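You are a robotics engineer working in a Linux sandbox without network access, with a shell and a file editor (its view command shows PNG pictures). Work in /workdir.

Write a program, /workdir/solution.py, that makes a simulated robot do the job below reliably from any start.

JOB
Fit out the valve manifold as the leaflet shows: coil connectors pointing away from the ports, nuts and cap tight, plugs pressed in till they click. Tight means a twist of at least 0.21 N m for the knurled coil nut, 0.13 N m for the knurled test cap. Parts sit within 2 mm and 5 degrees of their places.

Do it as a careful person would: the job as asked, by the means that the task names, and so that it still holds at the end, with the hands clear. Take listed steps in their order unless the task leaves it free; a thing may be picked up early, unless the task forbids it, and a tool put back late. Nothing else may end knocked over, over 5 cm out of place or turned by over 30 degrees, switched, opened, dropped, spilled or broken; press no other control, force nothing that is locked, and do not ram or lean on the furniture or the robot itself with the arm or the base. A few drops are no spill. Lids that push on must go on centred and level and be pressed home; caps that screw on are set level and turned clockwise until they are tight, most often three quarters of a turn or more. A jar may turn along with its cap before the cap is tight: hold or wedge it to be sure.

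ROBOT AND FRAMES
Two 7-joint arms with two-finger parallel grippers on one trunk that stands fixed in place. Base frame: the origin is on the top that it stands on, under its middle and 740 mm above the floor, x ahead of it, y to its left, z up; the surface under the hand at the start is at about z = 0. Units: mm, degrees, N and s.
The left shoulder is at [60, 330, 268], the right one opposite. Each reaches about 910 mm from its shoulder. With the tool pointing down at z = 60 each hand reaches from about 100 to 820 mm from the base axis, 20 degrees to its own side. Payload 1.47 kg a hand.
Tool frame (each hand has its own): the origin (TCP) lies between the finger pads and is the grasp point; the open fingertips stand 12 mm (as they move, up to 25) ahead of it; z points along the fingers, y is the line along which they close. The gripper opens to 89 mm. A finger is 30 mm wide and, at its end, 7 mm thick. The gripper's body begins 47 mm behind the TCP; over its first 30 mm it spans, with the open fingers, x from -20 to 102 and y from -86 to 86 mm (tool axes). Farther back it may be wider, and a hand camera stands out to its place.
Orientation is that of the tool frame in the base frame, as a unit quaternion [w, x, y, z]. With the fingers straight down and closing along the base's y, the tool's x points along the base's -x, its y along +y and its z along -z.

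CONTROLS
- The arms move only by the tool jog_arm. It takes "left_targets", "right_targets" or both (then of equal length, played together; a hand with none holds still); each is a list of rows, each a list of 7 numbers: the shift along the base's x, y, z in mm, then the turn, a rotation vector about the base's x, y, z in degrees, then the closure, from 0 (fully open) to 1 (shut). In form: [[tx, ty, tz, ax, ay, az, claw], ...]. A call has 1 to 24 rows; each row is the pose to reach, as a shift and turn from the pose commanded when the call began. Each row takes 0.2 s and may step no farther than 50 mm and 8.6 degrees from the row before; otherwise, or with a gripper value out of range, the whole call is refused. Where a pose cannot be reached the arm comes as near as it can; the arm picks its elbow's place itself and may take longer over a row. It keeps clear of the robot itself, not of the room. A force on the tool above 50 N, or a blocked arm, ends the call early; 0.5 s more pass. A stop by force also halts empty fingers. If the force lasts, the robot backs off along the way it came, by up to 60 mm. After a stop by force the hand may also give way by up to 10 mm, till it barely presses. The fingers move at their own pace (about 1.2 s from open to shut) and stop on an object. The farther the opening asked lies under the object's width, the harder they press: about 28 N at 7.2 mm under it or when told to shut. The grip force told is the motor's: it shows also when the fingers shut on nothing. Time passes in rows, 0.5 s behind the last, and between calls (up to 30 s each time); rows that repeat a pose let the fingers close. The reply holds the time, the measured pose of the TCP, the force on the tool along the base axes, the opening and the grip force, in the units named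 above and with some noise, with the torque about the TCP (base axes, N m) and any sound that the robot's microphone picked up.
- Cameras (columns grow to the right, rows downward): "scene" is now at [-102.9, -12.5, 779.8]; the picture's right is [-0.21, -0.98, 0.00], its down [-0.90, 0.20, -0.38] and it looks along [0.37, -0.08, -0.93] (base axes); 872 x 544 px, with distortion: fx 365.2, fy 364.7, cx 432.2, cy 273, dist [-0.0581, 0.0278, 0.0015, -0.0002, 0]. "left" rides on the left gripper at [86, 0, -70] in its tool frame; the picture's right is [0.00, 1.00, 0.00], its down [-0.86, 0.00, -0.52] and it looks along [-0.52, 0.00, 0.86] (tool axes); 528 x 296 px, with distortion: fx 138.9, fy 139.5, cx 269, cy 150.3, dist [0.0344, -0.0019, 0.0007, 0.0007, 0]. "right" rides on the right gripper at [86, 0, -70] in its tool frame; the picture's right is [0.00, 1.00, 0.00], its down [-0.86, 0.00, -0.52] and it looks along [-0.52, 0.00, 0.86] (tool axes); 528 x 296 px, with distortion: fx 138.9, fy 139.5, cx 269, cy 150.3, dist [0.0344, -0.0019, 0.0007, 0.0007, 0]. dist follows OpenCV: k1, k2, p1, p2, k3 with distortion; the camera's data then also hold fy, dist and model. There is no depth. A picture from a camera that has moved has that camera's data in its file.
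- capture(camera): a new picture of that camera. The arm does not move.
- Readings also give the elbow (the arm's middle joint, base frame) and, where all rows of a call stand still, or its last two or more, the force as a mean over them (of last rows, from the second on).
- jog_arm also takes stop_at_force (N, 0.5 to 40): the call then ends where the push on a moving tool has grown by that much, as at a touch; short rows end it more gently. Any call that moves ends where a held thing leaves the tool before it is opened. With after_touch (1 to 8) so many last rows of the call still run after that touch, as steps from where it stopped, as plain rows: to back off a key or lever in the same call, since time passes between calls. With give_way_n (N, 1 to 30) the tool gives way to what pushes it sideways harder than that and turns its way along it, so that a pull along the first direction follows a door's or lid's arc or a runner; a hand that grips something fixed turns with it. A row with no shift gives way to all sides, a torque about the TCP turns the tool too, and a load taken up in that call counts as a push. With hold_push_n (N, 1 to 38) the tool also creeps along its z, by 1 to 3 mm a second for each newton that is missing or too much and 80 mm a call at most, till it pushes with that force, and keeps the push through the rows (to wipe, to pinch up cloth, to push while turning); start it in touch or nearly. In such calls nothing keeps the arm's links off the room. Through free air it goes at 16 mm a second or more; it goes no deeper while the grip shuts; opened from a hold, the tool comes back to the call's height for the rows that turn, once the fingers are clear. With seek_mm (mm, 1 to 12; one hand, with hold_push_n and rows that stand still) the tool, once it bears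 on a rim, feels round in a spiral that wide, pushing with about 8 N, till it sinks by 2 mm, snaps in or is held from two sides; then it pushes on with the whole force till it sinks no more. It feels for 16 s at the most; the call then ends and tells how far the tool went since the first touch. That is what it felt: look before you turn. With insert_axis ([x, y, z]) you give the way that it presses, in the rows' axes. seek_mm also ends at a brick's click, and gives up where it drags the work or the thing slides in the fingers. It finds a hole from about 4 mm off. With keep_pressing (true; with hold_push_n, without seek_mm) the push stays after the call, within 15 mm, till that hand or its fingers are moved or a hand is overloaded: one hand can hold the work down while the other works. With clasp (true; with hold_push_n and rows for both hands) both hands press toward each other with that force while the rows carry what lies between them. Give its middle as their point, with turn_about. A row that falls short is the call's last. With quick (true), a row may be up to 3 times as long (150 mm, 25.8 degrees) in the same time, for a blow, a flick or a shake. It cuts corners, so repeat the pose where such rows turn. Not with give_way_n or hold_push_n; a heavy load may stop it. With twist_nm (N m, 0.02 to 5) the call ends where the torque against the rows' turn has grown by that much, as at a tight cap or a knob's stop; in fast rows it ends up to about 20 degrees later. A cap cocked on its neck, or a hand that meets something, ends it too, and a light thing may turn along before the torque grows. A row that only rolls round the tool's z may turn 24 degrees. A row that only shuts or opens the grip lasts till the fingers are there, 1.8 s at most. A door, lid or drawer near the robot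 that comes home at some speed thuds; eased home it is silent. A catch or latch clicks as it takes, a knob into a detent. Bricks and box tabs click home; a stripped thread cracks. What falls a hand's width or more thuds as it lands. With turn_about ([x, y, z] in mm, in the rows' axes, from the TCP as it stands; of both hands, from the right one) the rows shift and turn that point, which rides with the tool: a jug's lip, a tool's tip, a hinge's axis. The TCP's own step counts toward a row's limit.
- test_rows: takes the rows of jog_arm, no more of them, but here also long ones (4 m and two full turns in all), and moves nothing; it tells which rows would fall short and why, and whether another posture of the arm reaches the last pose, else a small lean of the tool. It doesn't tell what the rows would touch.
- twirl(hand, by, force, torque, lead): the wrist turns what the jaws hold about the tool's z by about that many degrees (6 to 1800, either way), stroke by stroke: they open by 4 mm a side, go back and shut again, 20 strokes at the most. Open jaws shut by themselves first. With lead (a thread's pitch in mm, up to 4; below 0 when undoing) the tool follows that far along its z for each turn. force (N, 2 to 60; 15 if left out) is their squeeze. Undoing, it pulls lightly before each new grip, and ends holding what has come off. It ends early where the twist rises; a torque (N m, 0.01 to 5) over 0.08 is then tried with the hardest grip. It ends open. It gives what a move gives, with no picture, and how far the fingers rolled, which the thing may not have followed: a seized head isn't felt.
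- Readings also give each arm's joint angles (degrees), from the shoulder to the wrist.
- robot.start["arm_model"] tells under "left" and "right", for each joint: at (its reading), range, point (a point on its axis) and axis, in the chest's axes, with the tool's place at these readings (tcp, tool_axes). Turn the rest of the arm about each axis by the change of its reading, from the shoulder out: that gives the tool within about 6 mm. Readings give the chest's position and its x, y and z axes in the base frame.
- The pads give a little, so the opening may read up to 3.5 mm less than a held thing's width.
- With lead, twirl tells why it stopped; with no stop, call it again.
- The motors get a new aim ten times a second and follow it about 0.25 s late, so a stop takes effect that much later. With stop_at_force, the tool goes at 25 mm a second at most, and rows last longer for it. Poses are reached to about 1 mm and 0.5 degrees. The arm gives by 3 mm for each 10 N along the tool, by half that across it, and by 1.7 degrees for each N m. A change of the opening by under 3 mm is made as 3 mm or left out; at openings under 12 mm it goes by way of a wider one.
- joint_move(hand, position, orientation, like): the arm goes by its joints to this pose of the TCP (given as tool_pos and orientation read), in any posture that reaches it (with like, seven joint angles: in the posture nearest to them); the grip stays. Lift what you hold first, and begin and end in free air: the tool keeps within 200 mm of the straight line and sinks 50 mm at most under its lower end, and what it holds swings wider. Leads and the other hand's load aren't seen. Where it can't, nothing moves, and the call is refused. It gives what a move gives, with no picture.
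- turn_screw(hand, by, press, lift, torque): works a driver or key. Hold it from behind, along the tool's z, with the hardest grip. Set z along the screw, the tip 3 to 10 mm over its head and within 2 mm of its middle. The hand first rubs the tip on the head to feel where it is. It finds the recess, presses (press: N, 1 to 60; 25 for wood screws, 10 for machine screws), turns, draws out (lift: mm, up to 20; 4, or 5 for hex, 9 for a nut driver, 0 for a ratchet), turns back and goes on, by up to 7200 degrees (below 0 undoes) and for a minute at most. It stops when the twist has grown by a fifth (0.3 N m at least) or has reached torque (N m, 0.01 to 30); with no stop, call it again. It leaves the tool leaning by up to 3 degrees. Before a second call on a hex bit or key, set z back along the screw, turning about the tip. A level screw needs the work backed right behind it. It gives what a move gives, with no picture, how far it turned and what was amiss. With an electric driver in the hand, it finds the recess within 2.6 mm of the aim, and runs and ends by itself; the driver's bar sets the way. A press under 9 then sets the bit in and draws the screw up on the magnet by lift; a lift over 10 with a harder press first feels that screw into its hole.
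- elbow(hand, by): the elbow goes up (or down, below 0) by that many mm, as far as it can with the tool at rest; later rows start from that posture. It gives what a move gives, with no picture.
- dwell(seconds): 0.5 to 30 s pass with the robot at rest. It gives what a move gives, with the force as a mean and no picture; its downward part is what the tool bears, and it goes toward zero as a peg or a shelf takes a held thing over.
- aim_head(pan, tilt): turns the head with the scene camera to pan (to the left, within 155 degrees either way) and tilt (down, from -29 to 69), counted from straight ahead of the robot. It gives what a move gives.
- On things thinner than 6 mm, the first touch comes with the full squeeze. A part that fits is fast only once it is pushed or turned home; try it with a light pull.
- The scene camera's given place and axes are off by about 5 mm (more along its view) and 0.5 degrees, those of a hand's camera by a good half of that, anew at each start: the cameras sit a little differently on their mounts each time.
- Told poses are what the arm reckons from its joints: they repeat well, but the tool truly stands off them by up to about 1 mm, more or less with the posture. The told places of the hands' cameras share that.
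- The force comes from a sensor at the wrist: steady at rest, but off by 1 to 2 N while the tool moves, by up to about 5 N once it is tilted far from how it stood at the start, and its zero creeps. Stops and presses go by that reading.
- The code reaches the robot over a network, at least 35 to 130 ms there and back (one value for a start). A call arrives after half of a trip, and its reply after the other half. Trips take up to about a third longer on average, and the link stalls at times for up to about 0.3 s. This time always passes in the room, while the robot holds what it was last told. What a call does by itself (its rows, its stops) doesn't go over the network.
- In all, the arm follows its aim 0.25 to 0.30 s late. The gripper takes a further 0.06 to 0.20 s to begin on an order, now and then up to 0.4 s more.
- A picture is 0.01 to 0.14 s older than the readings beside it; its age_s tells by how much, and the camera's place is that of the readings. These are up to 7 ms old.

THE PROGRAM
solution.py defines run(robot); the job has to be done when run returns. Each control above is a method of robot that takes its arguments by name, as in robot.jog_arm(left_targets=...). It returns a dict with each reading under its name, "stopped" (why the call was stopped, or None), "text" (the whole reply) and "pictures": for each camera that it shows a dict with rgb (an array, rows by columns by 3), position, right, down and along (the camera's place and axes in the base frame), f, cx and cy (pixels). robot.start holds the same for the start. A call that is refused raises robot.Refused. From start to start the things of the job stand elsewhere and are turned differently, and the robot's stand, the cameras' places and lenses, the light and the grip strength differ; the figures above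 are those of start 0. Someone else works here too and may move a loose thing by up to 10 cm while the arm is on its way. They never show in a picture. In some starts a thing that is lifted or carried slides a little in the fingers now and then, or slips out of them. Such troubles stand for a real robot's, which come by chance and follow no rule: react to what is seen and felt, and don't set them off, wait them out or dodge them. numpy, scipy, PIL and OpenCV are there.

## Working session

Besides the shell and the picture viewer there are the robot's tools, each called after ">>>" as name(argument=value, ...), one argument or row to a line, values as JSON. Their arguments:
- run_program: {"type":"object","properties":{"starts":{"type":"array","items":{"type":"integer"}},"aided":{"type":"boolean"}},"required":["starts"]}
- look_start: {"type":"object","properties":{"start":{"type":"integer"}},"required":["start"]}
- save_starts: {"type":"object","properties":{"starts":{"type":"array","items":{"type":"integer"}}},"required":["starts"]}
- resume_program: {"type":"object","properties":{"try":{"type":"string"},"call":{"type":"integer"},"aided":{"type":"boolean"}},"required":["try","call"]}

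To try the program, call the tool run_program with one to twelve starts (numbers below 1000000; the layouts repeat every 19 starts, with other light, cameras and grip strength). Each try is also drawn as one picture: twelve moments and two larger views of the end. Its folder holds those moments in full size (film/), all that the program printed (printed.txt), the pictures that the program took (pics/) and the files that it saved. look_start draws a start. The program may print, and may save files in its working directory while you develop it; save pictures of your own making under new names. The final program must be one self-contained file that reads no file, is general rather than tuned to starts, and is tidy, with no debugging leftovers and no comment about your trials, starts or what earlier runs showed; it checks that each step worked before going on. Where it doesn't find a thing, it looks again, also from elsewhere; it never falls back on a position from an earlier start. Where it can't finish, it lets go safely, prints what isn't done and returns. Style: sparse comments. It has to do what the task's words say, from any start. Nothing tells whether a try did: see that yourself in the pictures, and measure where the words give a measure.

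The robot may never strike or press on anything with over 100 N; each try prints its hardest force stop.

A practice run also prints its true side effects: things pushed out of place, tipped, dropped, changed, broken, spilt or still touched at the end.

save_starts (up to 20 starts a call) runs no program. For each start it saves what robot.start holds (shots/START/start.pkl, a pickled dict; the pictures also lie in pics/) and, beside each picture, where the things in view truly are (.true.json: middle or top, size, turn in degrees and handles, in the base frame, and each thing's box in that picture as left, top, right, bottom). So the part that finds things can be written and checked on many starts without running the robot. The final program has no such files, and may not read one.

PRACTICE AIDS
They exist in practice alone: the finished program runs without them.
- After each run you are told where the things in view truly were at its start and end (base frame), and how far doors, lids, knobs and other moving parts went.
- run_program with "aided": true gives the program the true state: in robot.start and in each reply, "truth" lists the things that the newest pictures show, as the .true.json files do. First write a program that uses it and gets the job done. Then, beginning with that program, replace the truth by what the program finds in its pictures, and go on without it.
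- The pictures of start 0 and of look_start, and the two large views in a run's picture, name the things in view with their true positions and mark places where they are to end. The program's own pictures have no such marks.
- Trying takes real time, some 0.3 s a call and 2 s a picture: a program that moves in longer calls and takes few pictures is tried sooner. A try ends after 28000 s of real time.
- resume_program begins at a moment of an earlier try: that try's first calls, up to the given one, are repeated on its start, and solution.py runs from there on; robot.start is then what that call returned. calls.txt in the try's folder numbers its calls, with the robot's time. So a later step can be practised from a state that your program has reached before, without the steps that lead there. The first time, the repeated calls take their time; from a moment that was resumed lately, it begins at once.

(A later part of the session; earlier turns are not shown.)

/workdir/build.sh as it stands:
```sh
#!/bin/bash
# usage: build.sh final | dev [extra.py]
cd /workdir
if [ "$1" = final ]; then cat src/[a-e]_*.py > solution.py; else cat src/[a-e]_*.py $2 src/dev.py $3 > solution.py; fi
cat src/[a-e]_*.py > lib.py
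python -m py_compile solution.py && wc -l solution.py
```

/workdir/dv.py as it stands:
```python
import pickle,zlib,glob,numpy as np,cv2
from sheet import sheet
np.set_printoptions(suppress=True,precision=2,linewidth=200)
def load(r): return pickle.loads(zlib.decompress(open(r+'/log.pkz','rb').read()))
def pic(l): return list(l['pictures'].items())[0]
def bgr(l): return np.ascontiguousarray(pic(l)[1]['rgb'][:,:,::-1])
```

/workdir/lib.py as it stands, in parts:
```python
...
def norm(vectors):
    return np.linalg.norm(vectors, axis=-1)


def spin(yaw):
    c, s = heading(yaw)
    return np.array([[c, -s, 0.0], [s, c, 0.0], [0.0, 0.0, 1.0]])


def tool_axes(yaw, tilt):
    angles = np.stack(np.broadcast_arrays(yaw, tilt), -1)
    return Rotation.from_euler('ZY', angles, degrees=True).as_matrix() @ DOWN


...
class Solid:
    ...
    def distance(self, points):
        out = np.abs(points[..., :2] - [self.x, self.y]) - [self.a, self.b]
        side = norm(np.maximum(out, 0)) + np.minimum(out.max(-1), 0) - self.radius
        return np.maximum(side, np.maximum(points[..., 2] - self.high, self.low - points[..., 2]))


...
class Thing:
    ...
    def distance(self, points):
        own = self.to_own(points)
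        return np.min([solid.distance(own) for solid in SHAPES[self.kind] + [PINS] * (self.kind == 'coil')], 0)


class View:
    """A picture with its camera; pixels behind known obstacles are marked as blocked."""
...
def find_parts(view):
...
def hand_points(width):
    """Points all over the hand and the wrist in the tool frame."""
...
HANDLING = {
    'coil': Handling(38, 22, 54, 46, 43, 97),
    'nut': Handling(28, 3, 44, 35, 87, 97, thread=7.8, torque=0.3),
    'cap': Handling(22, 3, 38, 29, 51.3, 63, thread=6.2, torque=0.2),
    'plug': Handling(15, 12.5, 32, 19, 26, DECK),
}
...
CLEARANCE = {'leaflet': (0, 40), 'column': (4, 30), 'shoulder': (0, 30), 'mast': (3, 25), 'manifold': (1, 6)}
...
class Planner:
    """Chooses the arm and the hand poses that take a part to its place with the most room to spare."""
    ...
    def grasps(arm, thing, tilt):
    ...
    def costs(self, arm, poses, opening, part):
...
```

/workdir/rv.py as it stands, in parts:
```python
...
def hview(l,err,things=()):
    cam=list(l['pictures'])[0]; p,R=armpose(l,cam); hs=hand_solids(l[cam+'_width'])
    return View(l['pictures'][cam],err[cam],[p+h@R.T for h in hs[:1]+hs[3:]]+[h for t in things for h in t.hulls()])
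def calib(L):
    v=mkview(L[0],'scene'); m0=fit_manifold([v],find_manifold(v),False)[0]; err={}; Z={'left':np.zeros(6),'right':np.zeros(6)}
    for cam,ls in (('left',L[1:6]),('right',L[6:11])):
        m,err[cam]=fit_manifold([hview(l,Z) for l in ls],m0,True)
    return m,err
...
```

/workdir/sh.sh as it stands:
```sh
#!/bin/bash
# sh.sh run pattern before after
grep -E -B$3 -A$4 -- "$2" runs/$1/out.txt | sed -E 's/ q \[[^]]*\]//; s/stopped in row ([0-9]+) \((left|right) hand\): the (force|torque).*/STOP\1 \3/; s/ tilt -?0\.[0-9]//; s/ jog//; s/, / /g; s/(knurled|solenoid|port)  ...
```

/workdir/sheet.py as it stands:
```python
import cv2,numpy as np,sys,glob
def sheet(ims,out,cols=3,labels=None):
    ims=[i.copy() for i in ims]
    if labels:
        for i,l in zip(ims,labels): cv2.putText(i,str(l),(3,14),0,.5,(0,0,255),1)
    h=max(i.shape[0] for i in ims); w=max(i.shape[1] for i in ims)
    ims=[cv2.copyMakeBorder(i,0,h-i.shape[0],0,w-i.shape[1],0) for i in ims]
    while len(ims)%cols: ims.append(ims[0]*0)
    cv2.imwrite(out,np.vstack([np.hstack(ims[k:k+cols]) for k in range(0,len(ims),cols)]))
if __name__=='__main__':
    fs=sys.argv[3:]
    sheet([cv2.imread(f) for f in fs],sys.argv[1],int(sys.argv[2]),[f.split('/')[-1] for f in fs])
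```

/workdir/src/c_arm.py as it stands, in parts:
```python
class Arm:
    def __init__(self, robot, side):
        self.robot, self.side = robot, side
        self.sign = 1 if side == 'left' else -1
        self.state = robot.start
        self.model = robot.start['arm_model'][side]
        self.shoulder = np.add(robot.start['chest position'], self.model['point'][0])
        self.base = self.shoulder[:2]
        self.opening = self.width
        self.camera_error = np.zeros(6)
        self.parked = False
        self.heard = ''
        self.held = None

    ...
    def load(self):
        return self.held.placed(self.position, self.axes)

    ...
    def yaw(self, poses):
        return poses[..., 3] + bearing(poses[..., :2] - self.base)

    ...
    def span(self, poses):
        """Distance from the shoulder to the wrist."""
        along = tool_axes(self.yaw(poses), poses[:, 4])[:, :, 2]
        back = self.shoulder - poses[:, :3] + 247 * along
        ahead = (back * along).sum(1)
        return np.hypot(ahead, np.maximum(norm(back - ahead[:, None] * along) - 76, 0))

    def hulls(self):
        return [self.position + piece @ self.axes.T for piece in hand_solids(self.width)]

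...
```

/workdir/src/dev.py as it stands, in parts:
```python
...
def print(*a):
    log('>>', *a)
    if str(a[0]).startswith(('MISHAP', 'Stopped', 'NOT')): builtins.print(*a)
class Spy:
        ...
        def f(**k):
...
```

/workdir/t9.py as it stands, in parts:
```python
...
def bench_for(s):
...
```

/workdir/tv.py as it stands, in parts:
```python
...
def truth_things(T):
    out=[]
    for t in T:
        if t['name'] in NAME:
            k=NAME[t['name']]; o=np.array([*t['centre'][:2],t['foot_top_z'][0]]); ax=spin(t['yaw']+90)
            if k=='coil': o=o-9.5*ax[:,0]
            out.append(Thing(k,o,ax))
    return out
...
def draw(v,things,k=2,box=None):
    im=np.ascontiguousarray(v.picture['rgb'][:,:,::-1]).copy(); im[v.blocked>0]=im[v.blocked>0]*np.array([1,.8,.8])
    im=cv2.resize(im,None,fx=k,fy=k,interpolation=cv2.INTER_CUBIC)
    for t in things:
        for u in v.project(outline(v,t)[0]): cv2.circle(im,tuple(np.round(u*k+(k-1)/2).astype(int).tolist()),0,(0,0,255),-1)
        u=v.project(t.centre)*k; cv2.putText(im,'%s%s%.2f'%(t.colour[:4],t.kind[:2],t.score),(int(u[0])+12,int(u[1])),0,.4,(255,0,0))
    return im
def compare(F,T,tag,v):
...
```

```bash
cd /workdir; ./sh.sh 019_start2 '>> tight' 5 1 190 | head -40; echo; ./sh.sh 019_start16 'MISHAP' 7 3 170
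```

```text
#139 l t325 [290.9 12.0 116.4] yaw -93.8 F [-0.43 0.87 -0.75] Mz 0.0 w 27.5    
#140 l t327 [291.4 11.4 116.4] yaw 154.3 F [0.3 1.5 -0.1] Mz -0.08 w 27.3 {'twist_nm': 0.08}  STOP8 torque
#141 l t329 [291.7 11.5 116.2] yaw -154.9 F [0.4 0.6 -0.7] Mz -0.01 w 34.9    
#142 l t331 [290.6 11.6 115.9] yaw -155.0 F [0.33 0.31 -0.54] Mz 0.01 w 27.5    
#143 l t335 [291.0 11.8 115.9] yaw -176.7 F [0.9 0.3 -0.5] Mz -0.13 w 27.5 {'twist_nm': 0.3}  STOP11 torque
>> tight 2094.468199566997 -0.13
#144 l t337 [291.0 11.8 115.8] yaw -176.6 F [0.31 0.19 -0.52] Mz 0.0 w 34.9    
--
#188 r t458 [292.4 -49.7 116.1] yaw 10.6 F [-0.04 -0.04 0.72] Mz 0.04 w 27.5    
#189 r t459 [292.2 -50.0 116.0] yaw -20.6 F [0.8 -0.8 0.6] Mz -0.09 w 27.5 {'twist_nm': 0.08}  STOP4 torque
#190 r t461 [292.4 -50.2 115.7] yaw 10.4 F [0.1 -0.5 0.4] Mz 0.01 w 34.9    
#191 r t463 [292.5 -49.8 116.8] yaw 10.3 F [-0.13 0.24 0.72] Mz 0.01 w 27.9    
#192 r t468 [292.1 -49.9 116.7] yaw -16.1 F [-0.8 -0.9 1.3] Mz 0.0 w 27.5 {'twist_nm': 0.3}  STOP13 torque
>> tight 2016.7783367233383 0.0
#193 r t469 [292.1 -49.9 116.7] yaw -16.0 F [-0.02 -0.19 0.76] Mz 0.01 w 34.9    
--
#238 l t587 [291.1 -110.9 115.6] yaw -102.0 F [0.95 0.22 -0.46] Mz -0.02 w 27.5    
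#239 l t589 [290.6 -112.2 115.5] yaw -134.8 F [-0.8 -1.1 -0.6] Mz -0.16 w 27.5 {'twist_nm': 0.08}  STOP4 torque
#240 l t590 [291.5 -111.3 116.0] yaw -101.4 F [-0.2 0.7 -0.6] Mz -0.02 w 34.9    
#241 l t592 [291.2 -111.0 115.9] yaw -101.6 F [-0.55 0.8 -0.38] Mz 0.06 w 27.9    
#242 l t596 [291.6 -110.9 115.9] yaw -124.7 F [0.9 1.2 -0.2] Mz -0.1 w 27.5 {'twist_nm': 0.3}  STOP11 torque
>> tight 2016.9238907471095 -0.1
#243 l t597 [291.6 -110.9 115.8] yaw -124.2 F [0.1 0.82 -0.44] Mz -0.01 w 34.9    
--
#293 l t701 [232.8 -50.1 79.9] yaw -133.8 F [-0.75 1.43 -0.27] Mz -0.02 w 21.6    
#294 l t703 [232.9 -50.1 79.5] yaw 145.2 F [0.2 1.4 -0.4] Mz -0.13 w 21.6 {'twist_nm': 0.08}  STOP6 torque
#295 l t705 [232.4 -50.0 79.5] yaw -164.3 F [-0.1 0.7 -0.5] Mz -0.01 w 28.8    
#296 l t707 [233.6 -49.9 80.5] yaw -164.4 F [-0.59 0.98 -0.36] Mz -0.03 w 22.1    
#297 l t711 [233.4 -50.1 80.5] yaw 179.7 F [0.0 1.3 -0.2] Mz -0.11 w 21.6 {'twist_nm': 0.2}  STOP8 torque
>> tight 979.7607668557417 -0.11
#298 l t712 [233.4 -50.1 80.4] yaw -179.8 F [-0.45 1.04 -0.32] Mz -0.01 w 27.9    

#35 head {'pan': 81.2874088356503 'tilt': 64}
#36 test r every row is in reach
#37 test r every row is in reach
#38 r t80 [320.1 -640.1 250.6] yaw 129.7 F [-0.21 -0.26 -0.25] Mz 0.0 w 54.1    
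#39 r t84 [319.0 -177.9 194.5] yaw 146.2 tilt -8.7 F [-0.1 -0.4 -0.2] Mz -0.01 w 54.1    
#40 r t86 [73.0 -11.1 174.4] yaw -179.2 tilt -12.1 F [-1.11 -0.23 0.06] Mz 0.0 w 54.1    
#41 capture right pic 13
>> MISHAP the part is not where it was seen
#42 r t88 [73.0 -11.1 174.4] yaw -179.2 tilt -12.2 F [-0.33 -0.24 0.03] Mz 0.0 w 60.0    
#43 capture right pic 14
#44 r t91 [320.0 -262.4 204.7] yaw 142.4 tilt -7.2 F [-0.3 -0.5 -0.6] Mz -0.01 w 60.0    
--
#50 head {'pan': 80.04013297590078 'tilt': 64}
#51 test r every row is in reach
#52 test r every row is in reach
#53 r t107 [320.0 -639.6 249.9] yaw 129.9 F [-0.08 0.09 -0.01] Mz 0.01 w 54.1    
#54 r t111 [320.1 -178.8 194.6] yaw 150.8 tilt -22.0 F [0.0 -0.6 -0.2] Mz -0.04 w 54.1    
#55 r t114 [78.0 -11.8 174.9] yaw -174.0 tilt -29.9 F [-1.44 -0.27 0.0] Mz -0.01 w 54.1    
#56 capture right pic 17
>> MISHAP the part is not where it was seen
#57 r t115 [78.2 -11.7 174.9] yaw -174.1 tilt -29.9 F [-0.94 -0.2 0.07] Mz -0.02 w 60.0    
#58 capture right pic 18
#59 r t118 [319.9 -263.7 205.6] yaw 146.0 tilt -18.0 F [-0.5 -0.6 -0.3] Mz -0.04 w 60.0    
--
#63 head {'pan': 50.0 'tilt': 64}
#64 capture scene pic 20
#65 head {'pan': 81.12163847363227 'tilt': 64}
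#66 r t130 [320.1 -639.8 250.3] yaw 129.9 F [0.14 0.09 0.23] Mz -0.01 w 54.1    
#67 r t134 [320.4 -178.7 194.5] yaw 146.5 tilt -8.7 F [0.1 -0.1 -0.1] Mz -0.01 w 54.1    
#68 r t138 [73.4 -11.1 174.6] yaw -179.4 tilt -12.2 F [-0.37 -0.22 0.1] Mz -0.02 w 54.1    
#69 capture right pic 21
>> MISHAP the part is not where it was seen
#70 r t140 [73.4 -11.0 174.7] yaw -178.9 tilt -12.2 F [-0.23 -0.38 0.03] Mz -0.02 w 60.0    
#71 capture right pic 22
#72 r t143 [319.4 -262.5 204.7] yaw 142.6 tilt -7.5 F [0.0 -0.4 0.1] Mz -0.01 w 60.0    
--
#77 capture scene pic 24
#78 head {'pan': 82.00322386722704 'tilt': 64}
#79 test r every row is in reach
#80 r t159 [319.6 -639.8 249.9] yaw 129.9 F [0.05 -0.49 0.4] Mz -0.01 w 54.1    
#81 r t162 [319.5 -177.7 194.5] yaw 146.7 tilt -8.9 F [0.2 -0.3 -0.7] Mz -0.01 w 54.1    
#82 r t165 [78.7 -10.6 175.0] yaw -179.9 tilt -11.8 F [-0.76 -0.21 -0.07] Mz -0.01 w 54.1    
#83 capture right pic 25
>> MISHAP the part is not where it was seen
#84 r t167 [79.0 -10.5 175.0] yaw -179.9 tilt -11.8 F [-0.26 -0.16 -0.17] Mz -0.02 w 60.0    
#85 capture right pic 26
#86 r t170 [319.6 -262.7 205.1] yaw 142.7 tilt -7.4 F [-0.1 -0.4 -0.1] Mz -0.03 w 60.0    
--
>> move plug red left 1.5 [142.9 173.3  40.1 152.5 -12. ] [230.4 221.7  66.1  83.  -12. ] 0.0 True
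#376 l t840 [142.3 173.1 86.0] yaw 90.1 tilt -11.9 F [0.1 0.2 -0.3] Mz 0.0 w 31.5    
#377 capture left pic 64
   truth plug [144.0 178.0 12.0] rel [  1.7   4.9 -74. ] yaw 29.0 tilt 0 [0.0 23.0]
>> hover plug red 0.828596260540321 [142.8 177.5   0. ] 0.0 [-0.   0.8  0. ]
#378 l t843 [143.1 174.3 39.2] yaw 90.1 tilt -11.9 F [-0.2 0.2 -0.3] Mz -0.01 w 31.5 {'stop_at_force': 6}   
#379 l t844 [143.1 174.3 39.1] yaw 90.1 tilt -11.9 F [-0.26 0.26 -0.27] Mz -0.02 w 0.0    
>> MISHAP the fingers did not close on the part
#380 l t846 [143.1 174.3 39.1] yaw 90.1 tilt -11.9 F [-0.25 0.27 -0.26] Mz -0.01 w 28.8    
#381 l t848 [143.0 174.4 175.3] yaw 90.2 tilt -12.0 F [-0.32 0.57 0.44] Mz -0.01 w 28.8    
#382 capture left pic 65
```

```bash
cd /workdir; cat rv.py; cat tv.py | head -60; cat t9.py; ./sh.sh 019_start10 'slipped' 12 14 170
```

```text
from tv import *
import re
def armpose(l,cam):
    return np.array(l[cam+'_tool_pos']),Rot.from_quat(np.roll(l[cam+'_orientation'],-1)).as_matrix()
def hview(l,err,things=()):
    cam=list(l['pictures'])[0]; p,R=armpose(l,cam); hs=hand_solids(l[cam+'_width'])
    return View(l['pictures'][cam],err[cam],[p+h@R.T for h in hs[:1]+hs[3:]]+[h for t in things for h in t.hulls()])
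def calib(L):
    v=mkview(L[0],'scene'); m0=fit_manifold([v],find_manifold(v),False)[0]; err={}; Z={'left':np.zeros(6),'right':np.zeros(6)}
    for cam,ls in (('left',L[1:6]),('right',L[6:11])):
        m,err[cam]=fit_manifold([hview(l,Z) for l in ls],m0,True)
    return m,err
def near_things(l,man):
    cam=list(l['pictures'])[0]
    return [t for t in truth_things(l['truth']) if t.origin[2]>10]
from dv import *
import lib,json,sys,time
from lib import *
from scipy.spatial.transform import Rotation as Rot
NAME={'solenoid coil':'coil','knurled coil nut':'nut','knurled test cap':'cap','port plug':'plug'}
def truth_things(T):
    out=[]
    for t in T:
        if t['name'] in NAME:
            k=NAME[t['name']]; o=np.array([*t['centre'][:2],t['foot_top_z'][0]]); ax=spin(t['yaw']+90)
            if k=='coil': o=o-9.5*ax[:,0]
            out.append(Thing(k,o,ax))
    return out
def robot_screens():
    return [cylinder(78,0,12,60,y).vertices() for y in(330,-330)]+[cylinder(52,z,z+100,60,y).vertices() for y in(330,-330) for z in (0,100,200)]+[cylinder(52,0,50).vertices(),Solid(5,0,30,22,0,0,330).vertices()]
def mkview(l,cam,man=None,err=np.zeros(6)):
    sc=robot_screens()+(man.hulls() if man else [])
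    if cam!='scene':
        R=Rot.from_quat(np.roll(l[cam+'_orientation'],-1)).as_matrix(); p=np.array(l[cam+'_tool_pos'])
        hs=hand_solids(l[cam+'_width']); sc+=[p+h@R.T for h in hs[:1]+hs[3:]]
    return View(l['pictures'][cam],err,sc)
def draw(v,things,k=2,box=None):
    im=np.ascontiguousarray(v.picture['rgb'][:,:,::-1]).copy(); im[v.blocked>0]=im[v.blocked>0]*np.array([1,.8,.8])
    im=cv2.resize(im,None,fx=k,fy=k,interpolation=cv2.INTER_CUBIC)
    for t in things:
        for u in v.project(outline(v,t)[0]): cv2.circle(im,tuple(np.round(u*k+(k-1)/2).astype(int).tolist()),0,(0,0,255),-1)
        u=v.project(t.centre)*k; cv2.putText(im,'%s%s%.2f'%(t.colour[:4],t.kind[:2],t.score),(int(u[0])+12,int(u[1])),0,.4,(255,0,0))
    return im
def compare(F,T,tag,v):
    s=[]
    for t in T:
        f=min(F,key=lambda f:norm(f.origin-t.origin),default=None)
        if f is None or norm(f.origin-t.origin)>22: s.append('MISS %s(%d,%d)%s'%(t.kind,*t.origin[:2],'' if v.open_at(v.project(t.centre)) else 'hid'))
        else: s.append('%s%s%s:%.2f'%('' if f.kind==t.kind else 'WRONG',f.colour[:4],f.kind[:2],f.score)+('/%d'%wrap(f.yaw-t.yaw) if t.kind=='coil' else ''))
    for f in F:
        if all(norm(f.origin-t.origin)>22 for t in T): s.append('FALSE %s %s(%d,%d):%.2f'%(f.colour,f.kind,*f.origin[:2],f.score))
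    print(tag,' '.join(s))
if __name__=='__main__':
    for s in range(19):
        st=pickle.load(open(f'shots/{s}/start.pkl','rb')); T=json.load(open(f'shots/{s}/pics/000_scene.true.json'))['things']
        t=time.time(); v=mkview(st,'scene'); m=find_manifold(v); t1=time.time()
        m2,_=fit_manifold([v],m,False); t2=time.time()
        v=mkview(st,'scene',m2); F=find_parts(v)
        tm=[t for t in T if t['name']=='valve manifold'][0]['centre']
        compare(F,truth_things(T),'%d man %.2f %s %.0f fit %s %.1f n%d t%.1f %.1f %.1f\n  '%(s,m.score,m.origin[:2]-tm[:2],m.yaw,m2.origin[:2]-tm[:2],m2.yaw,m2.score,t1-t,t2-t1,time.time()-t2),v)
        if s==0: cv2.imwrite('v/a.png',draw(v,F))
# offline planner check on true layouts
from tv import *
class FakeRobot:
    def __init__(s,st): s.start=st
    def aim_head(s,**k): pass
def bench_for(s):
    st=pickle.load(open(f'shots/{s}/start.pkl','rb')); T={}
    for c in ('scene','left','right'):
        for t in json.load(open(f'shots/{s}/pics/000_{c}.true.json'))['things']: T[(t['name'],tuple(t['centre']))]=t
    T=list(T.values()); b=Bench(FakeRobot(st))
    m=[t for t in T if t['name']=='valve manifold'][0]; b.manifold=Thing('manifold',np.r_[m['centre'][:2],0])
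    t=[t for t in T if t['name']=='leaflet'][0]; ax=spin(t['yaw']+90)
    b.fixtures+=[b.manifold,Thing('leaflet',np.r_[t['centre'][:2],0]-96*ax[:,0],Rot.from_euler('ZY',[t['yaw']+90,27],degrees=True).as_matrix())]
    b.loose=truth_things(T)
    for a in b.arms: a.parked=True
    return b
if __name__=='__main__':
  for s in map(int,sys.argv[1:]):
    b=bench_for(s); P=Planner(b); out=[]; t0=time.time()
    for kind,colour,xy in LEAFLET_STEPS:
        seat=Thing(kind,np.r_[xy,HANDLING[kind].seat],colour=colour).placed(b.manifold.origin,b.manifold.axes)
        parts=[p for p in b.loose if p.kind==kind]
        if not parts: out.append('none'); b.filled.append(seat.relative(b.manifold.origin,b.manifold.axes)); continue
        parts=parts[:1]
        for k in range(3):
            b.make_room(parts[0]); m=P.best(parts,seat)
            if m.arm is None: out.append('FAIL %s %s'%(kind,parts[0].origin[:2])); b.loose.remove(parts[0]); break
            for a in b.arms: a.parked=a is not m.arm
            out.append('%s%s%s%d/%d>%d%s:%.1f'%('' if m.target is seat else '*',kind[:2],m.arm.side[0].upper(),m.pick[4],m.pick[3],m.place[3],'~%d'%m.stroke if m.stroke else '',m.cost)); b.loose.remove(m.part)
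            if m.target is seat: break
            b.loose.append(m.target); parts=[m.target]
        b.filled.append(seat.relative(b.manifold.origin,b.manifold.axes))
    print(s,' '.join(out),'%.0fs'%(time.time()-t0),flush=True)
#67 l t133 [320.3 640.3 249.7] yaw -130.3 F [0.07 -0.03 -0.28] Mz -0.01 w 54.0    
#68 l t136 [424.9 331.2 175.1] yaw -110.5 F [0.43 0.11 -0.36] Mz -0.01 w 54.0    
#69 capture left pic 19
   truth coil [429.0 340.0 22.0] rel [   4.1    8.8 -153.1] yaw -24.0 tilt 0 [0.0 44.0]
>> move coil grey left 0.02 [424.4 330.5  46.1 248.7   0. ] [ 289.5 -112.3   89.1  242.3    0. ] 0.0 True
#70 l t138 [423.5 330.3 90.7] yaw -111.0 F [0.2 0.1 -0.1] Mz 0.0 w 54.0    
#71 capture left pic 20
   truth coil [429.0 340.0 22.0] rel [  5.5   9.7 -68.7] yaw -24.0 tilt 0 [0.0 44.0]
>> hover coil grey 0.815221849044021 [424.5 330.5   0. ] 65.64947776648229 [ 0.1 -0.   0. ]
#72 l t141 [424.7 330.5 46.3] yaw -114.2 F [0.0 0.1 -0.2] Mz 0.0 w 54.0 {'stop_at_force': 6}   
#73 l t142 [424.7 330.5 46.4] yaw -114.2 F [0.09 0.02 -0.13] Mz 0.0 w 38.1    
#74 l t144 [412.9 330.6 175.0] yaw -114.2 F [0.3 0.0 0.0] Mz 0.01 w 0.0   stopped in row 4 (left hand): the held thing left the tool; the commanded pose is now the measur
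>> MISHAP the part slipped out of the fingers
#75 l t145 [412.7 330.7 174.8] yaw -114.2 F [0.2 0.18 -0.07] Mz 0.0 w 28.8    
#76 capture left pic 21
#77 test l every row is in reach
#78 l t147 [412.7 330.7 174.7] yaw -114.2 F [0.23 0.28 -0.05] Mz 0.0 w 54.0    
#79 l t151 [457.5 325.9 174.8] yaw 152.2 F [0.41 0.21 -0.16] Mz 0.0 w 54.0    
#80 capture left pic 22
   truth coil [464.0 329.0 19.0] rel [   6.5    3.1 -155.8] yaw -107.0 tilt 90 [0.0 38.0]
#81 test l every row is in reach
>> move coil grey left 0.02 [460.4 317.5  46.1 249.5   0. ] [ 289.5 -112.3   89.1  242.3    0. ] 0.0 True
#82 l t157 [460.1 317.9 91.8] yaw -112.4 F [0.2 0.1 0.1] Mz 0.0 w 54.0    
#83 capture left pic 23
   truth coil [464.0 329.0 19.0] rel [  3.9  11.1 -72.8] yaw -107.0 tilt 90 [0.0 38.0]
>> hover coil grey 0.6607436680746999 [460.9 318.8   0. ] 67.03675261715584 [0.5 1.2 0. ]
#84 l t160 [461.2 318.7 45.5] yaw -113.0 F [0.0 0.0 0.0] Mz 0.0 w 54.0 {'stop_at_force': 6}   
```

```bash
cd /workdir; ./sh.sh 019_start16 '#8[3-9] |#9[0-9] ' 0 2 170; ./sh.sh 019_start16 '#38[2-9] ' 0 2 170; cat dv.py; cat lay.py; ls runs/019_start10
```

```text
#83 capture right pic 25
>> MISHAP the part is not where it was seen
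#84 r t167 [79.0 -10.5 175.0] yaw -179.9 tilt -11.8 F [-0.26 -0.16 -0.17] Mz -0.02 w 60.0    
#85 capture right pic 26
#86 r t170 [319.6 -262.7 205.1] yaw 142.7 tilt -7.4 F [-0.1 -0.4 -0.1] Mz -0.03 w 60.0    
#87 r t173 [320.1 -640.5 250.2] yaw 130.1 F [0.24 -0.43 0.02] Mz -0.01 w 60.0    
#88 head {'pan': 0.0 'tilt': 64}
#89 capture scene pic 27
#90 head {'pan': 50.0 'tilt': 64}
#91 capture scene pic 28
#92 head {'pan': -50.0 'tilt': 64}
#93 capture scene pic 29
#94 l t188 [319.9 269.0 268.2] yaw 166.7 F [0.0 0.4 -0.3] Mz 0.0 w 88.8    
#95 l t191 [230.5 0.3 280.7] yaw 117.2 F [-0.53 0.26 -0.42] Mz 0.0 w 88.8    
#96 capture left pic 30
#97 l t195 [319.1 303.2 266.0] yaw 174.0 F [-0.1 0.1 -0.5] Mz 0.0 w 88.8    
#98 l t199 [320.1 640.4 249.8] yaw -129.8 F [-0.09 0.45 -0.43] Mz 0.0 w 88.8    
#99 r t202 [320.2 -268.8 267.3] yaw -167.0 F [0.5 0.0 0.1] Mz 0.0 w 60.0    
#100 r t205 [230.5 -0.1 279.6] yaw -117.5 F [-0.12 -0.07 0.14] Mz 0.0 w 60.0    
#101 capture right pic 31
#382 capture left pic 65
#383 test l every row is in reach
#384 test l every row is in reach
#385 l t856 [143.1 174.4 175.2] yaw 90.2 tilt -12.0 F [-0.17 0.05 -0.24] Mz -0.01 w 32.0    
#386 l t860 [288.4 216.7 175.4] yaw 153.9 tilt -29.8 F [0.0 0.0 -0.5] Mz -0.01 w 32.0    
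#387 l t864 [81.9 216.5 175.1] yaw 100.9 tilt -30.0 F [-0.28 -0.07 -0.26] Mz -0.01 w 32.0    
#388 capture left pic 66
   truth plug [81.0 225.0 12.0] rel [  -0.9    8.5 -163.1] yaw 22.0 tilt 0 [0.0 23.0]
>> move plug red left 2.51 [ 81.5 216.2  41.6 180.  -30. ] [223.3 -68.   41.6 180.  -30. ] 0.0 False
#389 l t872 [81.5 217.1 87.1] yaw 100.9 tilt -30.0 F [0.0 0.1 -0.3] Mz 0.0 w 32.0    
#390 capture left pic 67
   truth plug [81.0 225.0 12.0] rel [ -0.5   7.9 -75.1] yaw 22.0 tilt 0 [0.0 23.0]
import pickle,zlib,glob,numpy as np,cv2
from sheet import sheet
np.set_printoptions(suppress=True,precision=2,linewidth=200)
def load(r): return pickle.loads(zlib.decompress(open(r+'/log.pkz','rb').read()))
def pic(l): return list(l['pictures'].items())[0]
def bgr(l): return np.ascontiguousarray(pic(l)[1]['rgb'][:,:,::-1])
import json,pickle,numpy as np
for s in range(19):
    T={}
    for c in ('scene','left','right'):
        for t in json.load(open(f'shots/{s}/pics/000_{c}.true.json'))['things']:
            T[(t['name'],tuple(t['centre']))]=t
    st=pickle.load(open(f'shots/{s}/start.pkl','rb'))
    print(s,st['head pan, tilt'],' '.join('%s(%d,%d)'%({'solenoid coil':'C','knurled coil nut':'N','knurled test cap':'K','port plug':'P','valve manifold':'M','leaflet':'L'}.get(n,n[:3]),c[0],c[1]) for (n,c) in sorted(T)))
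calls.txt
film
film.png
log.pkz
out.txt
pics
printed.txt
solution.py
```

```bash
cd /workdir; cat sheet.py; cat > t13.py <<'E'
from rv import *
L=load('runs/019_start16'); 
ims=[bgr(L[i]) for i in (13,17,31)]
L=load('runs/019_start10'); ims+=[bgr(L[i]) for i in (21,22,23)]
im=np.vstack([np.hstack(ims[i:i+2]) for i in (0,2,4)])
cv2.imwrite('v/a.png',cv2.resize(im,None,fx=1.4,fy=1.4,interpolation=cv2.INTER_CUBIC))
print(L[22]['truth'])
E
python t13.py
```

```text
import cv2,numpy as np,sys,glob
def sheet(ims,out,cols=3,labels=None):
    ims=[i.copy() for i in ims]
    if labels:
        for i,l in zip(ims,labels): cv2.putText(i,str(l),(3,14),0,.5,(0,0,255),1)
    h=max(i.shape[0] for i in ims); w=max(i.shape[1] for i in ims)
    ims=[cv2.copyMakeBorder(i,0,h-i.shape[0],0,w-i.shape[1],0) for i in ims]
    while len(ims)%cols: ims.append(ims[0]*0)
    cv2.imwrite(out,np.vstack([np.hstack(ims[k:k+cols]) for k in range(0,len(ims),cols)]))
if __name__=='__main__':
    fs=sys.argv[3:]
    sheet([cv2.imread(f) for f in fs],sys.argv[1],int(sys.argv[2]),[f.split('/')[-1] for f in fs])
[{'name': 'solenoid coil', 'centre': [464.0, 329.0, 19.0], 'size': [38.0, 57.0, 44.0], 'yaw': -107.0, 'tilt': 90, 'foot_top_z': [0.0, 38.0]}, {'name': 'solenoid coil', 'centre': [300.0, -50.0, 65.0], 'size': [38.0, 57.0, 44.0], 'yaw': -90.0, 'tilt': 0, 'foot_top_z': [43.0, 87.0]}, {'name': 'solenoid coil', 'centre': [300.0, 12.0, 65.0], 'size': [38.0, 57.0, 44.0], 'yaw': -91.0, 'tilt': 0, 'foot_top_z': [43.0, 87.0]}, {'name': 'knurled coil nut', 'centre': [52.0, -192.0, 8.0], 'size': [28.0, 28.0, 16.0], 'yaw': 22.0, 'tilt': 0, 'foot_top_z': [0.0, 16.0]}, {'name': 'knurled coil nut', 'centre': [385.0, -364.0, 8.0], 'size': [28.0, 28.0, 16.0], 'yaw': -4.0, 'tilt': 0, 'foot_top_z': [0.0, 16.0]}, {'name':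 'knurled coil nut', 'centre': [225.0, -369.0, 8.0], 'size': [28.0, 28.0, 16.0], 'yaw': 165.0, 'tilt': 0, 'foot_top_z': [0.0, 16.0]}, {'name': 'knurled test cap', 'centre': [192.0, 274.0, 10.0], 'size': [22.0, 22.0, 19.0], 'yaw': 167.0, 'tilt': 0, 'foot_top_z': [0.0, 19.0]}, {'name': 'port plug', 'centre': [401.0, -73.0, 12.0], 'size': [23.0, 23.0, 23.0], 'yaw': -21.0, 'tilt': 0, 'foot_top_z': [0.0, 23.0]}, {'name': 'port plug', 'centre': [264.0, -216.0, 12.0], 'size': [23.0, 23.0, 23.0], 'yaw': -116.0, 'tilt': 0, 'foot_top_z': [0.0, 23.0]}, {'name': 'port plug', 'centre': [316.0, -419.0, 12.0], 'size': [23.0, 23.0, 23.0], 'yaw': -54.0, 'tilt': 0, 'foot_top_z': [0.0, 23.0]}, {'name': 'port plug', 'centre': [350.0, -277.0, 12.0], 'size': [23.0, 23.0, 23.0], 'yaw': -126.0, 'tilt': 0, 'foot_top_z': [0.0, 23.0]}, {'name': 'box of nitrile gloves', 'centre': [620.0, 480.0, 33.0], 'size': [215.0, 122.0, 66.0], 'yaw': -84.0, 'tilt': 0, 'foot_top_z': [0.0, 66.0]}, {'name': 'insulating tape', 'centre': [600.0, -600.0, 10.0], 'size': [62.0, 62.0, 19.0], 'yaw': -90.0, 'tilt': 0, 'foot_top_z': [0.0, 19.0]}, {'name': 'leaflet', 'centre': [587.0, -58.0, 133.0], 'size': [420.0, 193.0, 265.0], 'yaw': -94.0, 'tilt': 0, 'foot_top_z': [0.0, 265.0]}, {'name': 'valve manifold', 'centre': [265.0, -50.0, 50.0], 'size': [190.0, 110.0, 94.0], 'yaw': -90.0, 'tilt': 0, 'foot_top_z': [3.0, 97.0]}]
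```

View /workdir/v/a.png

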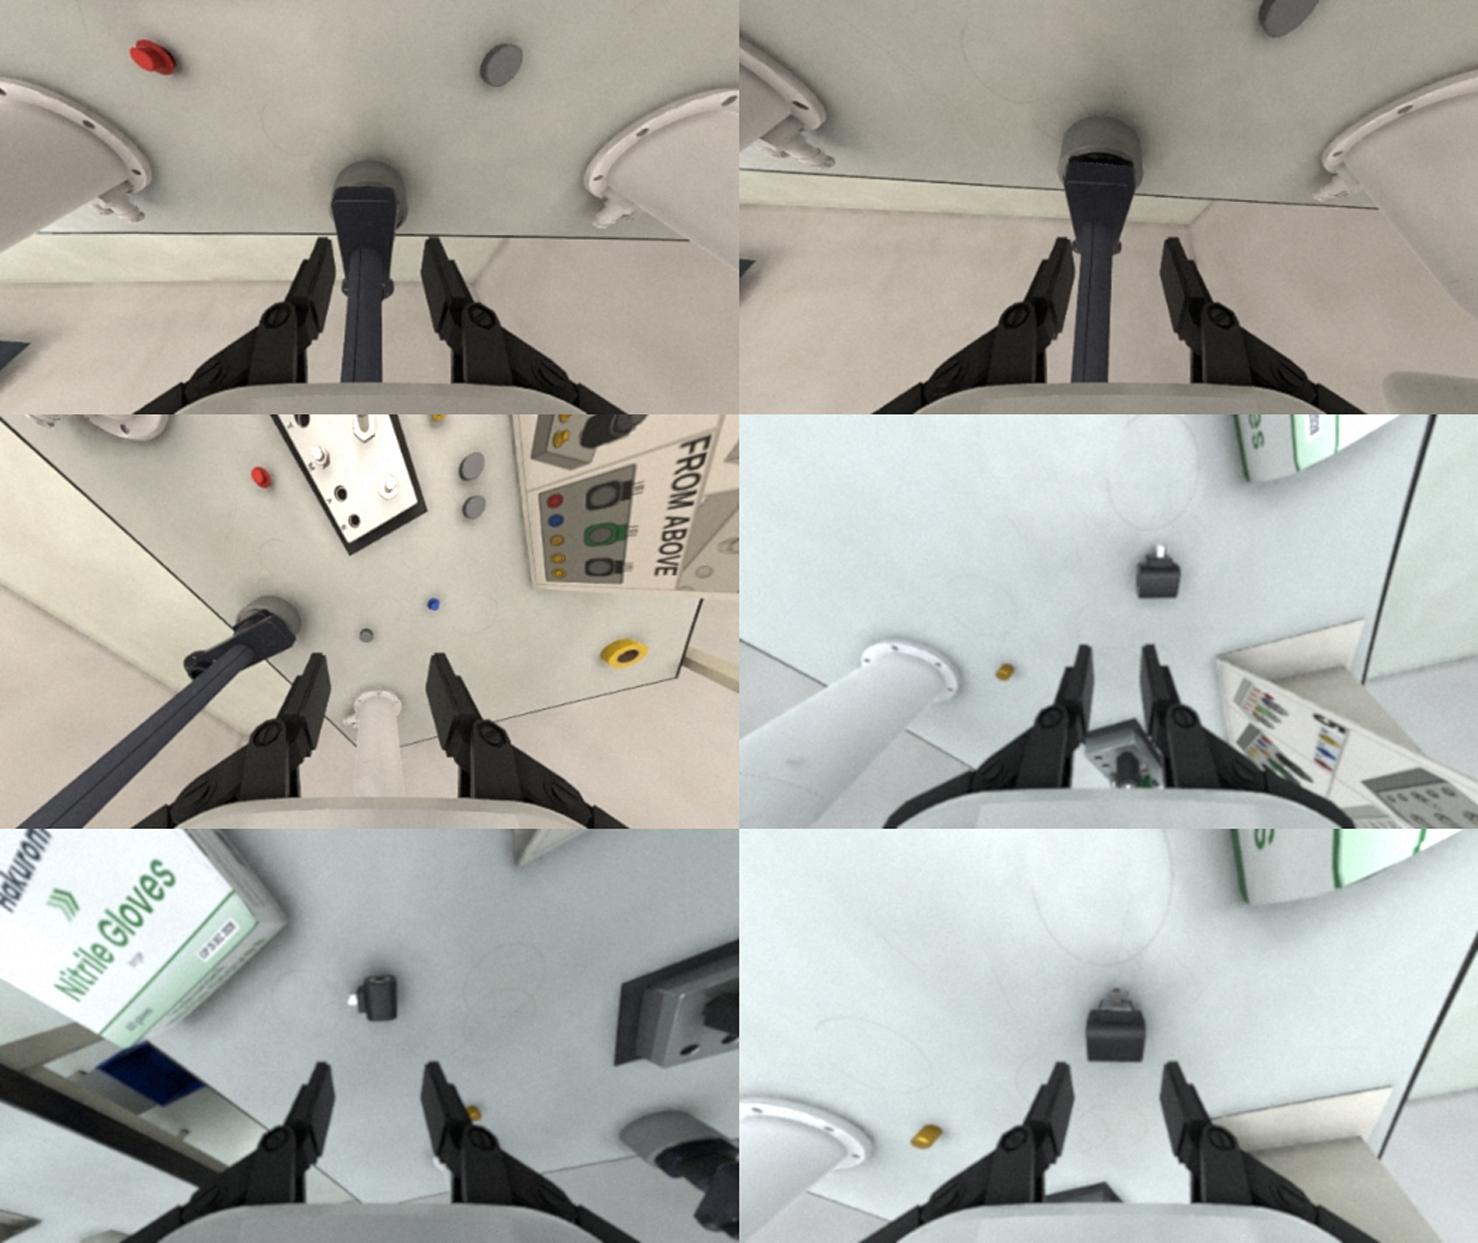

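```bash
cd /workdir; ./build.sh final; cat > t14.py <<'E'
from t9 import *
def why(P,arm,poses,opening,part):
    out=[]
    for p in poses:
        r=[]; span=arm.span(p[None])[0]
        if span<100 or span>650: r.append('sp%d'%span)
        if abs(p[3]-180)>145.6: r.append('sw')
        pts=p[:3]+hand_points(opening)@tool_axes(arm.yaw(p),p[4]).T
        for t in P.bench.fixtures+[Thing('shoulder',np.r_[o.base,0]) for o in P.bench.arms if o is not arm]+P.bench.loose:
            if t is part: continue
            g=t.distance(pts).min()
            if g<CLEARANCE.get(t.kind,(1.5,0))[0]: r.append('%s%d'%(t.kind[:3],g))
        out.append('%d:'%p[3]+(','.join(r) or 'OK%.1f(sp%d)'%(P.costs(arm,p[None],opening,part)[0],span)))
    return ' '.join(out)
for s,xy in ((14,(129,-267)),(4,(216,433))):
    b=bench_for(s); P=Planner(b); part=min(b.loose,key=lambda t:norm(t.origin[:2]-xy)); print(s,part.kind,part.origin,part.yaw,b.manifold.origin)
    print([(t.kind,t.origin[:2].round().tolist()) for t in b.loose if norm(t.origin-part.origin)<200])
    for arm in b.arms:
        for tilt in (0,-12,-20,-30,-38,15,28,45):
            poses=P.grasps(arm,part,tilt); poses=poses[::2] if len(poses)>4 else poses
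            print(arm.side[0],tilt,why(P,arm,poses,HANDLING[part.kind].opening,part))
E
python t14.py; grep -E 'coil|test|head' runs/019_start4/out.txt | tail -30 | cut -c1-150 | head -20
```

```text
1231 solution.py
14 nut [ 129. -267.    0.] -93.00000000000003 [265.  50.   0.]
[('nut', [129.0, -267.0]), ('nut', [83.0, -154.0]), ('plug', [241.0, -200.0]), ('plug', [172.0, -158.0]), ('plug', [218.0, -108.0])]
l 0 40:col-27,sho-86 68:col-23,sho-84 96:col-24,sho-85 124:col-27,sho-86 152:col-27,sho-86 180:col-25,sho-84 208:col-27,sho-85 236:col-27,sho-86 264:col-37,sho-86 292:col-21,sho-85 320:col-21,sho-85
l -12 40:col-27,sho-71 68:col-29,sho-96 96:col-44,sho-100 124:col-37,sho-98 152:col-43,sho-104 180:col-31,sho-96 207:col-28,sho-75 235:col-21,sho-57 263:col-17,sho-46 291:col-1,sho-38 319:col-1,sho-38
l -20 40:col-26,sho-54 68:col-32,sho-84 96:col-47,sho-99 124:col-45,sho-87 152:col-42,sho-99 180:col-32,sho-90 207:col-27,sho-59 235:col-14,sho-37 263:col-6,sho-19 291:col0,sho-16 319:col0,sho-16
l -30 40:col-25,sho-33 68:col-38,sho-59 96:col-47,sho-91 124:col-44,sho-100 152:sp652,col-41,sho-91 180:sp667,col-38,sho-62 207:sp652,col-26,sho-33 235:col-6,sho-13 263:col0 291:OK2.7(sp489) 319:OK2.5(sp437)
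l -38 40:col-22,sho-8 68:col-43,sho-37 97:col-47,sho-63 124:col-45,sho-78 152:sp686,col-42,sho-68 180:sp703,col-43,sho-43 207:sp686,col-24,sho-14 235:col-4 262:col0 291:plu-5 319:OK3.2(sp422)
l 15 39:col-23,sho-60 67:col-11,sho-43 95:col-25,sho-31 123:col-37,sho-26 151:col-30,sho-29 180:col-9,sho-40 208:col-23,sho-57 236:col-30,sho-82 264:col-40,sho-99 292:col-44,sho-94 320:col-44,sho-94
l 28 39:col-20,sho-29 67:col-3,sho-11 95:col-18 123:col-18 151:col-20 180:col-3,sho-9 208:col-19,sho-24 236:col-34,sho-52 264:col-40,sho-86 292:col-45,sho-99 320:col-45,sho-99
l 45 39:sp694,col-8 66:col-4 94:col2 122:OK1.1(sp451) 151:col2 180:col-3 208:col-4 237:col-34,sho-10 265:col-43,sho-36 293:col-43,sho-47 320:sp694,col-43,sho-47
r 0 40:sp18,col-23 68:sp18,col-27 96:sp18,col-27 124:sp18,col-25 152:sp18,col-28 180:sp18,col-18 208:sp18,col-28 236:sp18,col-25 264:sp18,col-27 292:sp18,col-27 320:sp18,col-23
r -12 41:sp0,col-42 69:sp14,col-29 98:sp39,col-24 125:sp59,col-21 152:sp72,col-8 180:sp76,col1 207:sp72,col-8 234:sp59,col-21 261:sp39,col-24 290:sp14,col-29 318:sp0,col-42
r -20 42:sp2,col-42 71:sp29,col-32 99:sp64,col-21 126:sp91,col-14 153:col0 180:col2 206:col0 233:sp91,col-14 260:sp64,col-21 288:sp29,col-32 317:sp2,col-42
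r -30 43:sp15,col-42 72:sp60,col-35 101:col-20 128:col-2 154:col2 180:OK1.6(sp160) 205:col2 231:col-2 258:col-20 287:sp60,col-35 316:sp15,col-42
r -38 44:sp45,col-42 74:sp89,col-35 102:col-12 129:col-3 154:col2 180:plu0 205:col2,plu1 230:col-3,nut1 257:col-12 285:sp89,col-35 315:sp45,col-42
r 15 38:sp80,col-11 65:sp62,col-15 93:sp36,col-27 121:sp6,col-30 150:sp2,col-44 180:sp5,col-47 209:sp2,col-44 238:sp6,col-30 266:sp36,col-27 294:sp62,col-15 321:sp80,col-11
r 28 37:col-10 63:col-5 91:sp77,col-26 119:sp34,col-36 149:sp3,col-44 180:sp1,col-45 210:sp3,col-44 240:sp34,col-36 268:sp77,col-26 296:col-5 322:col-10
r 45 35:col0 61:col-4 88:col-22 117:sp98,col-46 147:sp58,col-43 180:sp41,col-46 212:sp58,col-43 242:sp98,col-46 271:col-22 298:col-4 324:col0
4 coil [222.11 440.28   0.  ] -130.0 [265. 150.   0.]
[('coil', [222.0, 440.0]), ('cap', [286.0, 414.0])]
l 0 195:OK0.8(sp122) 15:sw 285:OK0.7(sp127) 105:OK0.6(sp127)
l -12 195:OK0.0(sp178) 16:sp70,sw 284:OK1.1(sp119) 106:OK0.0(sp149)
l -20 195:OK0.0(sp215) 16:sp41,sw,col2 284:OK1.0(sp121) 107:OK0.0(sp168)
l -30 195:OK0.0(sp260) 16:sp31,sw,col-33 283:OK0.4(sp132) 108:OK0.0(sp196)
l -38 195:OK0.0(sp295) 16:sp34,sw,col-46 282:OK0.1(sp146) 108:OK0.0(sp221)
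l 15 196:sp58 15:sw 286:OK0.1(sp156) 104:OK1.1(sp119)
l 28 196:sp30,col-27 15:sw 287:OK0.1(sp191) 103:OK0.5(sp129)
l 45 196:sp32,col-44 14:sw 289:OK0.1(sp243) 102:OK0.0(sp162)
r 0 151:sp711 331:sp711,sw 241:sp712 61:sp712
r -12 152:sp761 331:sp664,sw,sho-44 241:sp740 62:sp688
r -20 152:sp796 331:sw,col2,sho-78 241:sp759 62:sp674
r -30 152:sp838 331:sw,col-33,sho-99 241:sp785 62:sp659
r -38 152:sp871 331:sw,col-46,sho-99 241:sp805 62:sp650
r 15 151:sp653,sho-58 332:sp774,sw 242:sp682 61:sp747
r 28 151:col-27,sho-103 332:sp830,sw 242:sp662 61:sp780
r 45 151:col-44,sho-92 332:sp898,sw 242:OK2.2(sp644) 61:sp822
#29 test r every row is in reach
#30 test r every row is in reach
   truth solenoid coil [402.0, 183.0, 22.0] rel [   2.1    1.2 -152.9] yaw -26.0 tilt 0 [0.0, 44.0]
>> move coil grey right 0.04 [399.4 175.   46.1 187.    0. ] [291.8 213.4  89.1 113.1   0. ] 0.0 True
   truth solenoid coil [402.0, 183.0, 22.0] rel [  2.9   9.  -68.6] yaw -26.0 tilt 0 [0.0, 44.0]
>> hover coil grey 0.7762598138327061 [399.8 174.5   0. ] 62.46105090877789 [ 0.4 -0.5  0. ]
   truth solenoid coil [300.0, 214.0, 133.0] rel [  7.8   0.2 -24.6] yaw -90.0 tilt 0 [111.0, 155.0]
   truth solenoid coil [301.0, 212.0, 65.0] rel [   8.2   -0.2 -107.2] yaw -89.0 tilt 0 [43.0, 87.0]
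#47 test l every row is in reach
#48 test l every row is in reach
   truth solenoid coil [117.0, 201.0, 22.0] rel [  -0.2   -1.7 -153.1] yaw 134.0 tilt 0 [0.0, 44.0]
#53 test l every row is in reach
>> move coil green left 1.66 [118.6 203.8  50.3 109.3 -30. ] [380.  -38.1  50.3 139.  -30. ] 0.0 False
   truth solenoid coil [117.0, 201.0, 22.0] rel [ -1.4  -3.2 -73.1] yaw 134.0 tilt 0 [0.0, 44.0]
>> hover coil green 0.7894049259177913 [125.3 209.5   0. ] -137.39323711663826 [0.9 0.  0. ]
#63 test l every row is in reach
#64 test l every row is in reach
   truth solenoid coil [381.0, -42.0, 22.0] rel [   1.3  -12.  -153.4] yaw -180.0 tilt 0 [0.0, 44.0]
>> move coil green left 0.03 [381.5 -31.   46.1 137.5   0. ] [292.9 150.5  89.1 217.9   0. ] 0.0 True
   truth solenoid coil [381.0, -42.0, 22.0] rel [ -0.5 -10.6 -68.9] yaw -180.0 tilt 0 [0.0, 44.0]
```

```bash
cd /workdir; tail -42 runs/019_start4/out.txt | grep -v truth | cut -c1-120 | head -24; cat > t15.py <<'E'
from rv import *
r=sys.argv[1]; L=load('runs/'+r); man,err=calib(L)
fx=[Thing('mast',np.zeros(3),spin(L[0]['head pan, tilt'][0])),Thing('column',np.array([60,330,0.])),Thing('column',np.array([60,-330,0.])),man]
ims=[]
for i in map(int,sys.argv[2:]):
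    l=L[i]; cam=list(l['pictures'])[0]
    if cam=='scene':
        fx[0].axes=spin(l['head pan, tilt'][0]); v=View(l['pictures'][cam],screens=[h for t in fx for h in t.hulls()])
    else: v=hview(l,err,fx)
    F=find_parts(v); compare(F,[t for t in truth_things(l['truth']) if t.origin[2]<5] if 'truth' in l else [],'%d %s'%(i,cam),v)
    ims.append(draw(v,F,1.5 if cam=='scene' else 2.47))
sheet(ims,'v/a.png',1)
E
python t15.py 019_start4 0
```

```text
#63 test l every row is in reach
#64 test l every row is in reach
#65 jog l t132 [380.4, -38.6, 174.4] yaw 89.8 tilt -30.1 F [-0.21, 0.06, 0.09] Mz -0.02 w 53.5 q [49, 27, 10, 90, -20, 9
#66 jog l t134 [379.7, -30.0, 175.4] yaw 90.2 tilt 0.0 F [0.3, -0.05, -0.39] Mz 0.0 w 53.5 q [37, 6, 12, 120, -1, 55, -4
#67 capture left pic 17
>> move coil green left 0.03 [381.5 -31.   46.1 137.5   0. ] [292.9 150.5  89.1 217.9   0. ] 0.0 True
#68 jog l t137 [381.5, -31.4, 90.9] yaw 89.2 tilt 0.0 F [0.1, 0.1, 0.1] Mz 0.02 w 53.5 q [37, 14, 11, 124, -4, 42, -40] 
#69 capture left pic 18
>> hover coil green 0.7167219763931694 [381.3 -30.7   0. ] -88.3547304616627 [-0.2  0.3  0. ]
#70 jog l t140 [381.3, -30.4, 45.9] yaw 91.3 tilt 0.1 F [0.1, 0.2, -0.4] Mz 0.02 w 53.5 q [38, 20, 10, 126, -6, 35, -36]
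#71 jog l t141 [381.1, -30.5, 46.1] yaw 91.3 tilt 0.1 F [-0.03, 0.21, -0.06] Mz 0.01 w 38.0 q [38, 19, 10, 126, -6, 35, 
#72 jog l t146 [292.9, 150.2, 156.9] yaw -179.7 tilt -0.1 F [0.0, -0.1, -2.1] Mz 0.04 w 38.0 q [28, -30, 10, 157, 6, 53,
#73 capture left pic 19
>> track 74.0 [266.  150.9   0. ] 0.03805509239834067 [-0.9  0.5  0. ]
#74 jog l t147 [292.5, 151.8, 157.5] yaw 179.5 tilt -0.1 F [0.0, 0.1, -2.2] Mz 0.01 w 38.0 q [28, -31, 10, 157, 6, 54, 3
#75 jog l t148 [291.8, 150.1, 142.8] yaw 179.5 tilt -0.1 F [-0.1, 0.1, -2.0] Mz 0.02 w 38.0 q [28, -29, 10, 158, 6, 50, 
>> touch [-0.1 -0.8 53.7]
#76 jog l t156 [288.3, 149.7, 88.8] yaw 179.7 tilt 1.7 F [-0.65, 0.39, 1.77] Mz 0.02 w 38.0 q [28, -22, 12, 164, 6, 36, 
#77 jog l t157 [288.7, 149.5, 88.7] yaw 179.7 tilt 1.8 F [-2.58, 2.47, 4.88] Mz 0.02 w 38.0 q [28, -22, 12, 164, 6, 36, 
#78 jog l t158 [288.7, 149.4, 89.1] yaw 179.7 tilt 1.7 F [0.27, 0.12, -0.53] Mz 0.01 w 45.5 q [28, -22, 12, 164, 6, 36, 
#79 jog l t160 [288.8, 149.7, 171.7] yaw 179.7 tilt 1.7 F [-0.35, 0.72, 0.16] Mz 0.01 w 45.5 q [28, -34, 11, 157, 6, 55,
#80 capture left pic 20
#81 jog l t164 [319.4, 640.1, 249.8] yaw -129.9 tilt 0.1 F [0.17, 0.61, -0.01] Mz 0.02 w 45.5 q [-11, -17, -36, 127, -10
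#82 head {'pan': 0.0, 'tilt': 64}
0 scene MISS coil(222,440) greeco:0.76/1 greyco:0.74/-3 greynu:0.80 greynu:0.79 greynu:0.81 MISS cap(286,414) redpl:0.75 bluepl:0.72 MISS plug(77,-36)hid yellpl:0.65 FALSE grey nut(564,193):0.68 FALSE grey nut(517,13):0.63 FALSE grey nut(515,129):0.59 FALSE green nut(579,74):0.58 FALSE grey nut(530,292):0.56 FALSE grey nut(549,402):0.53
```

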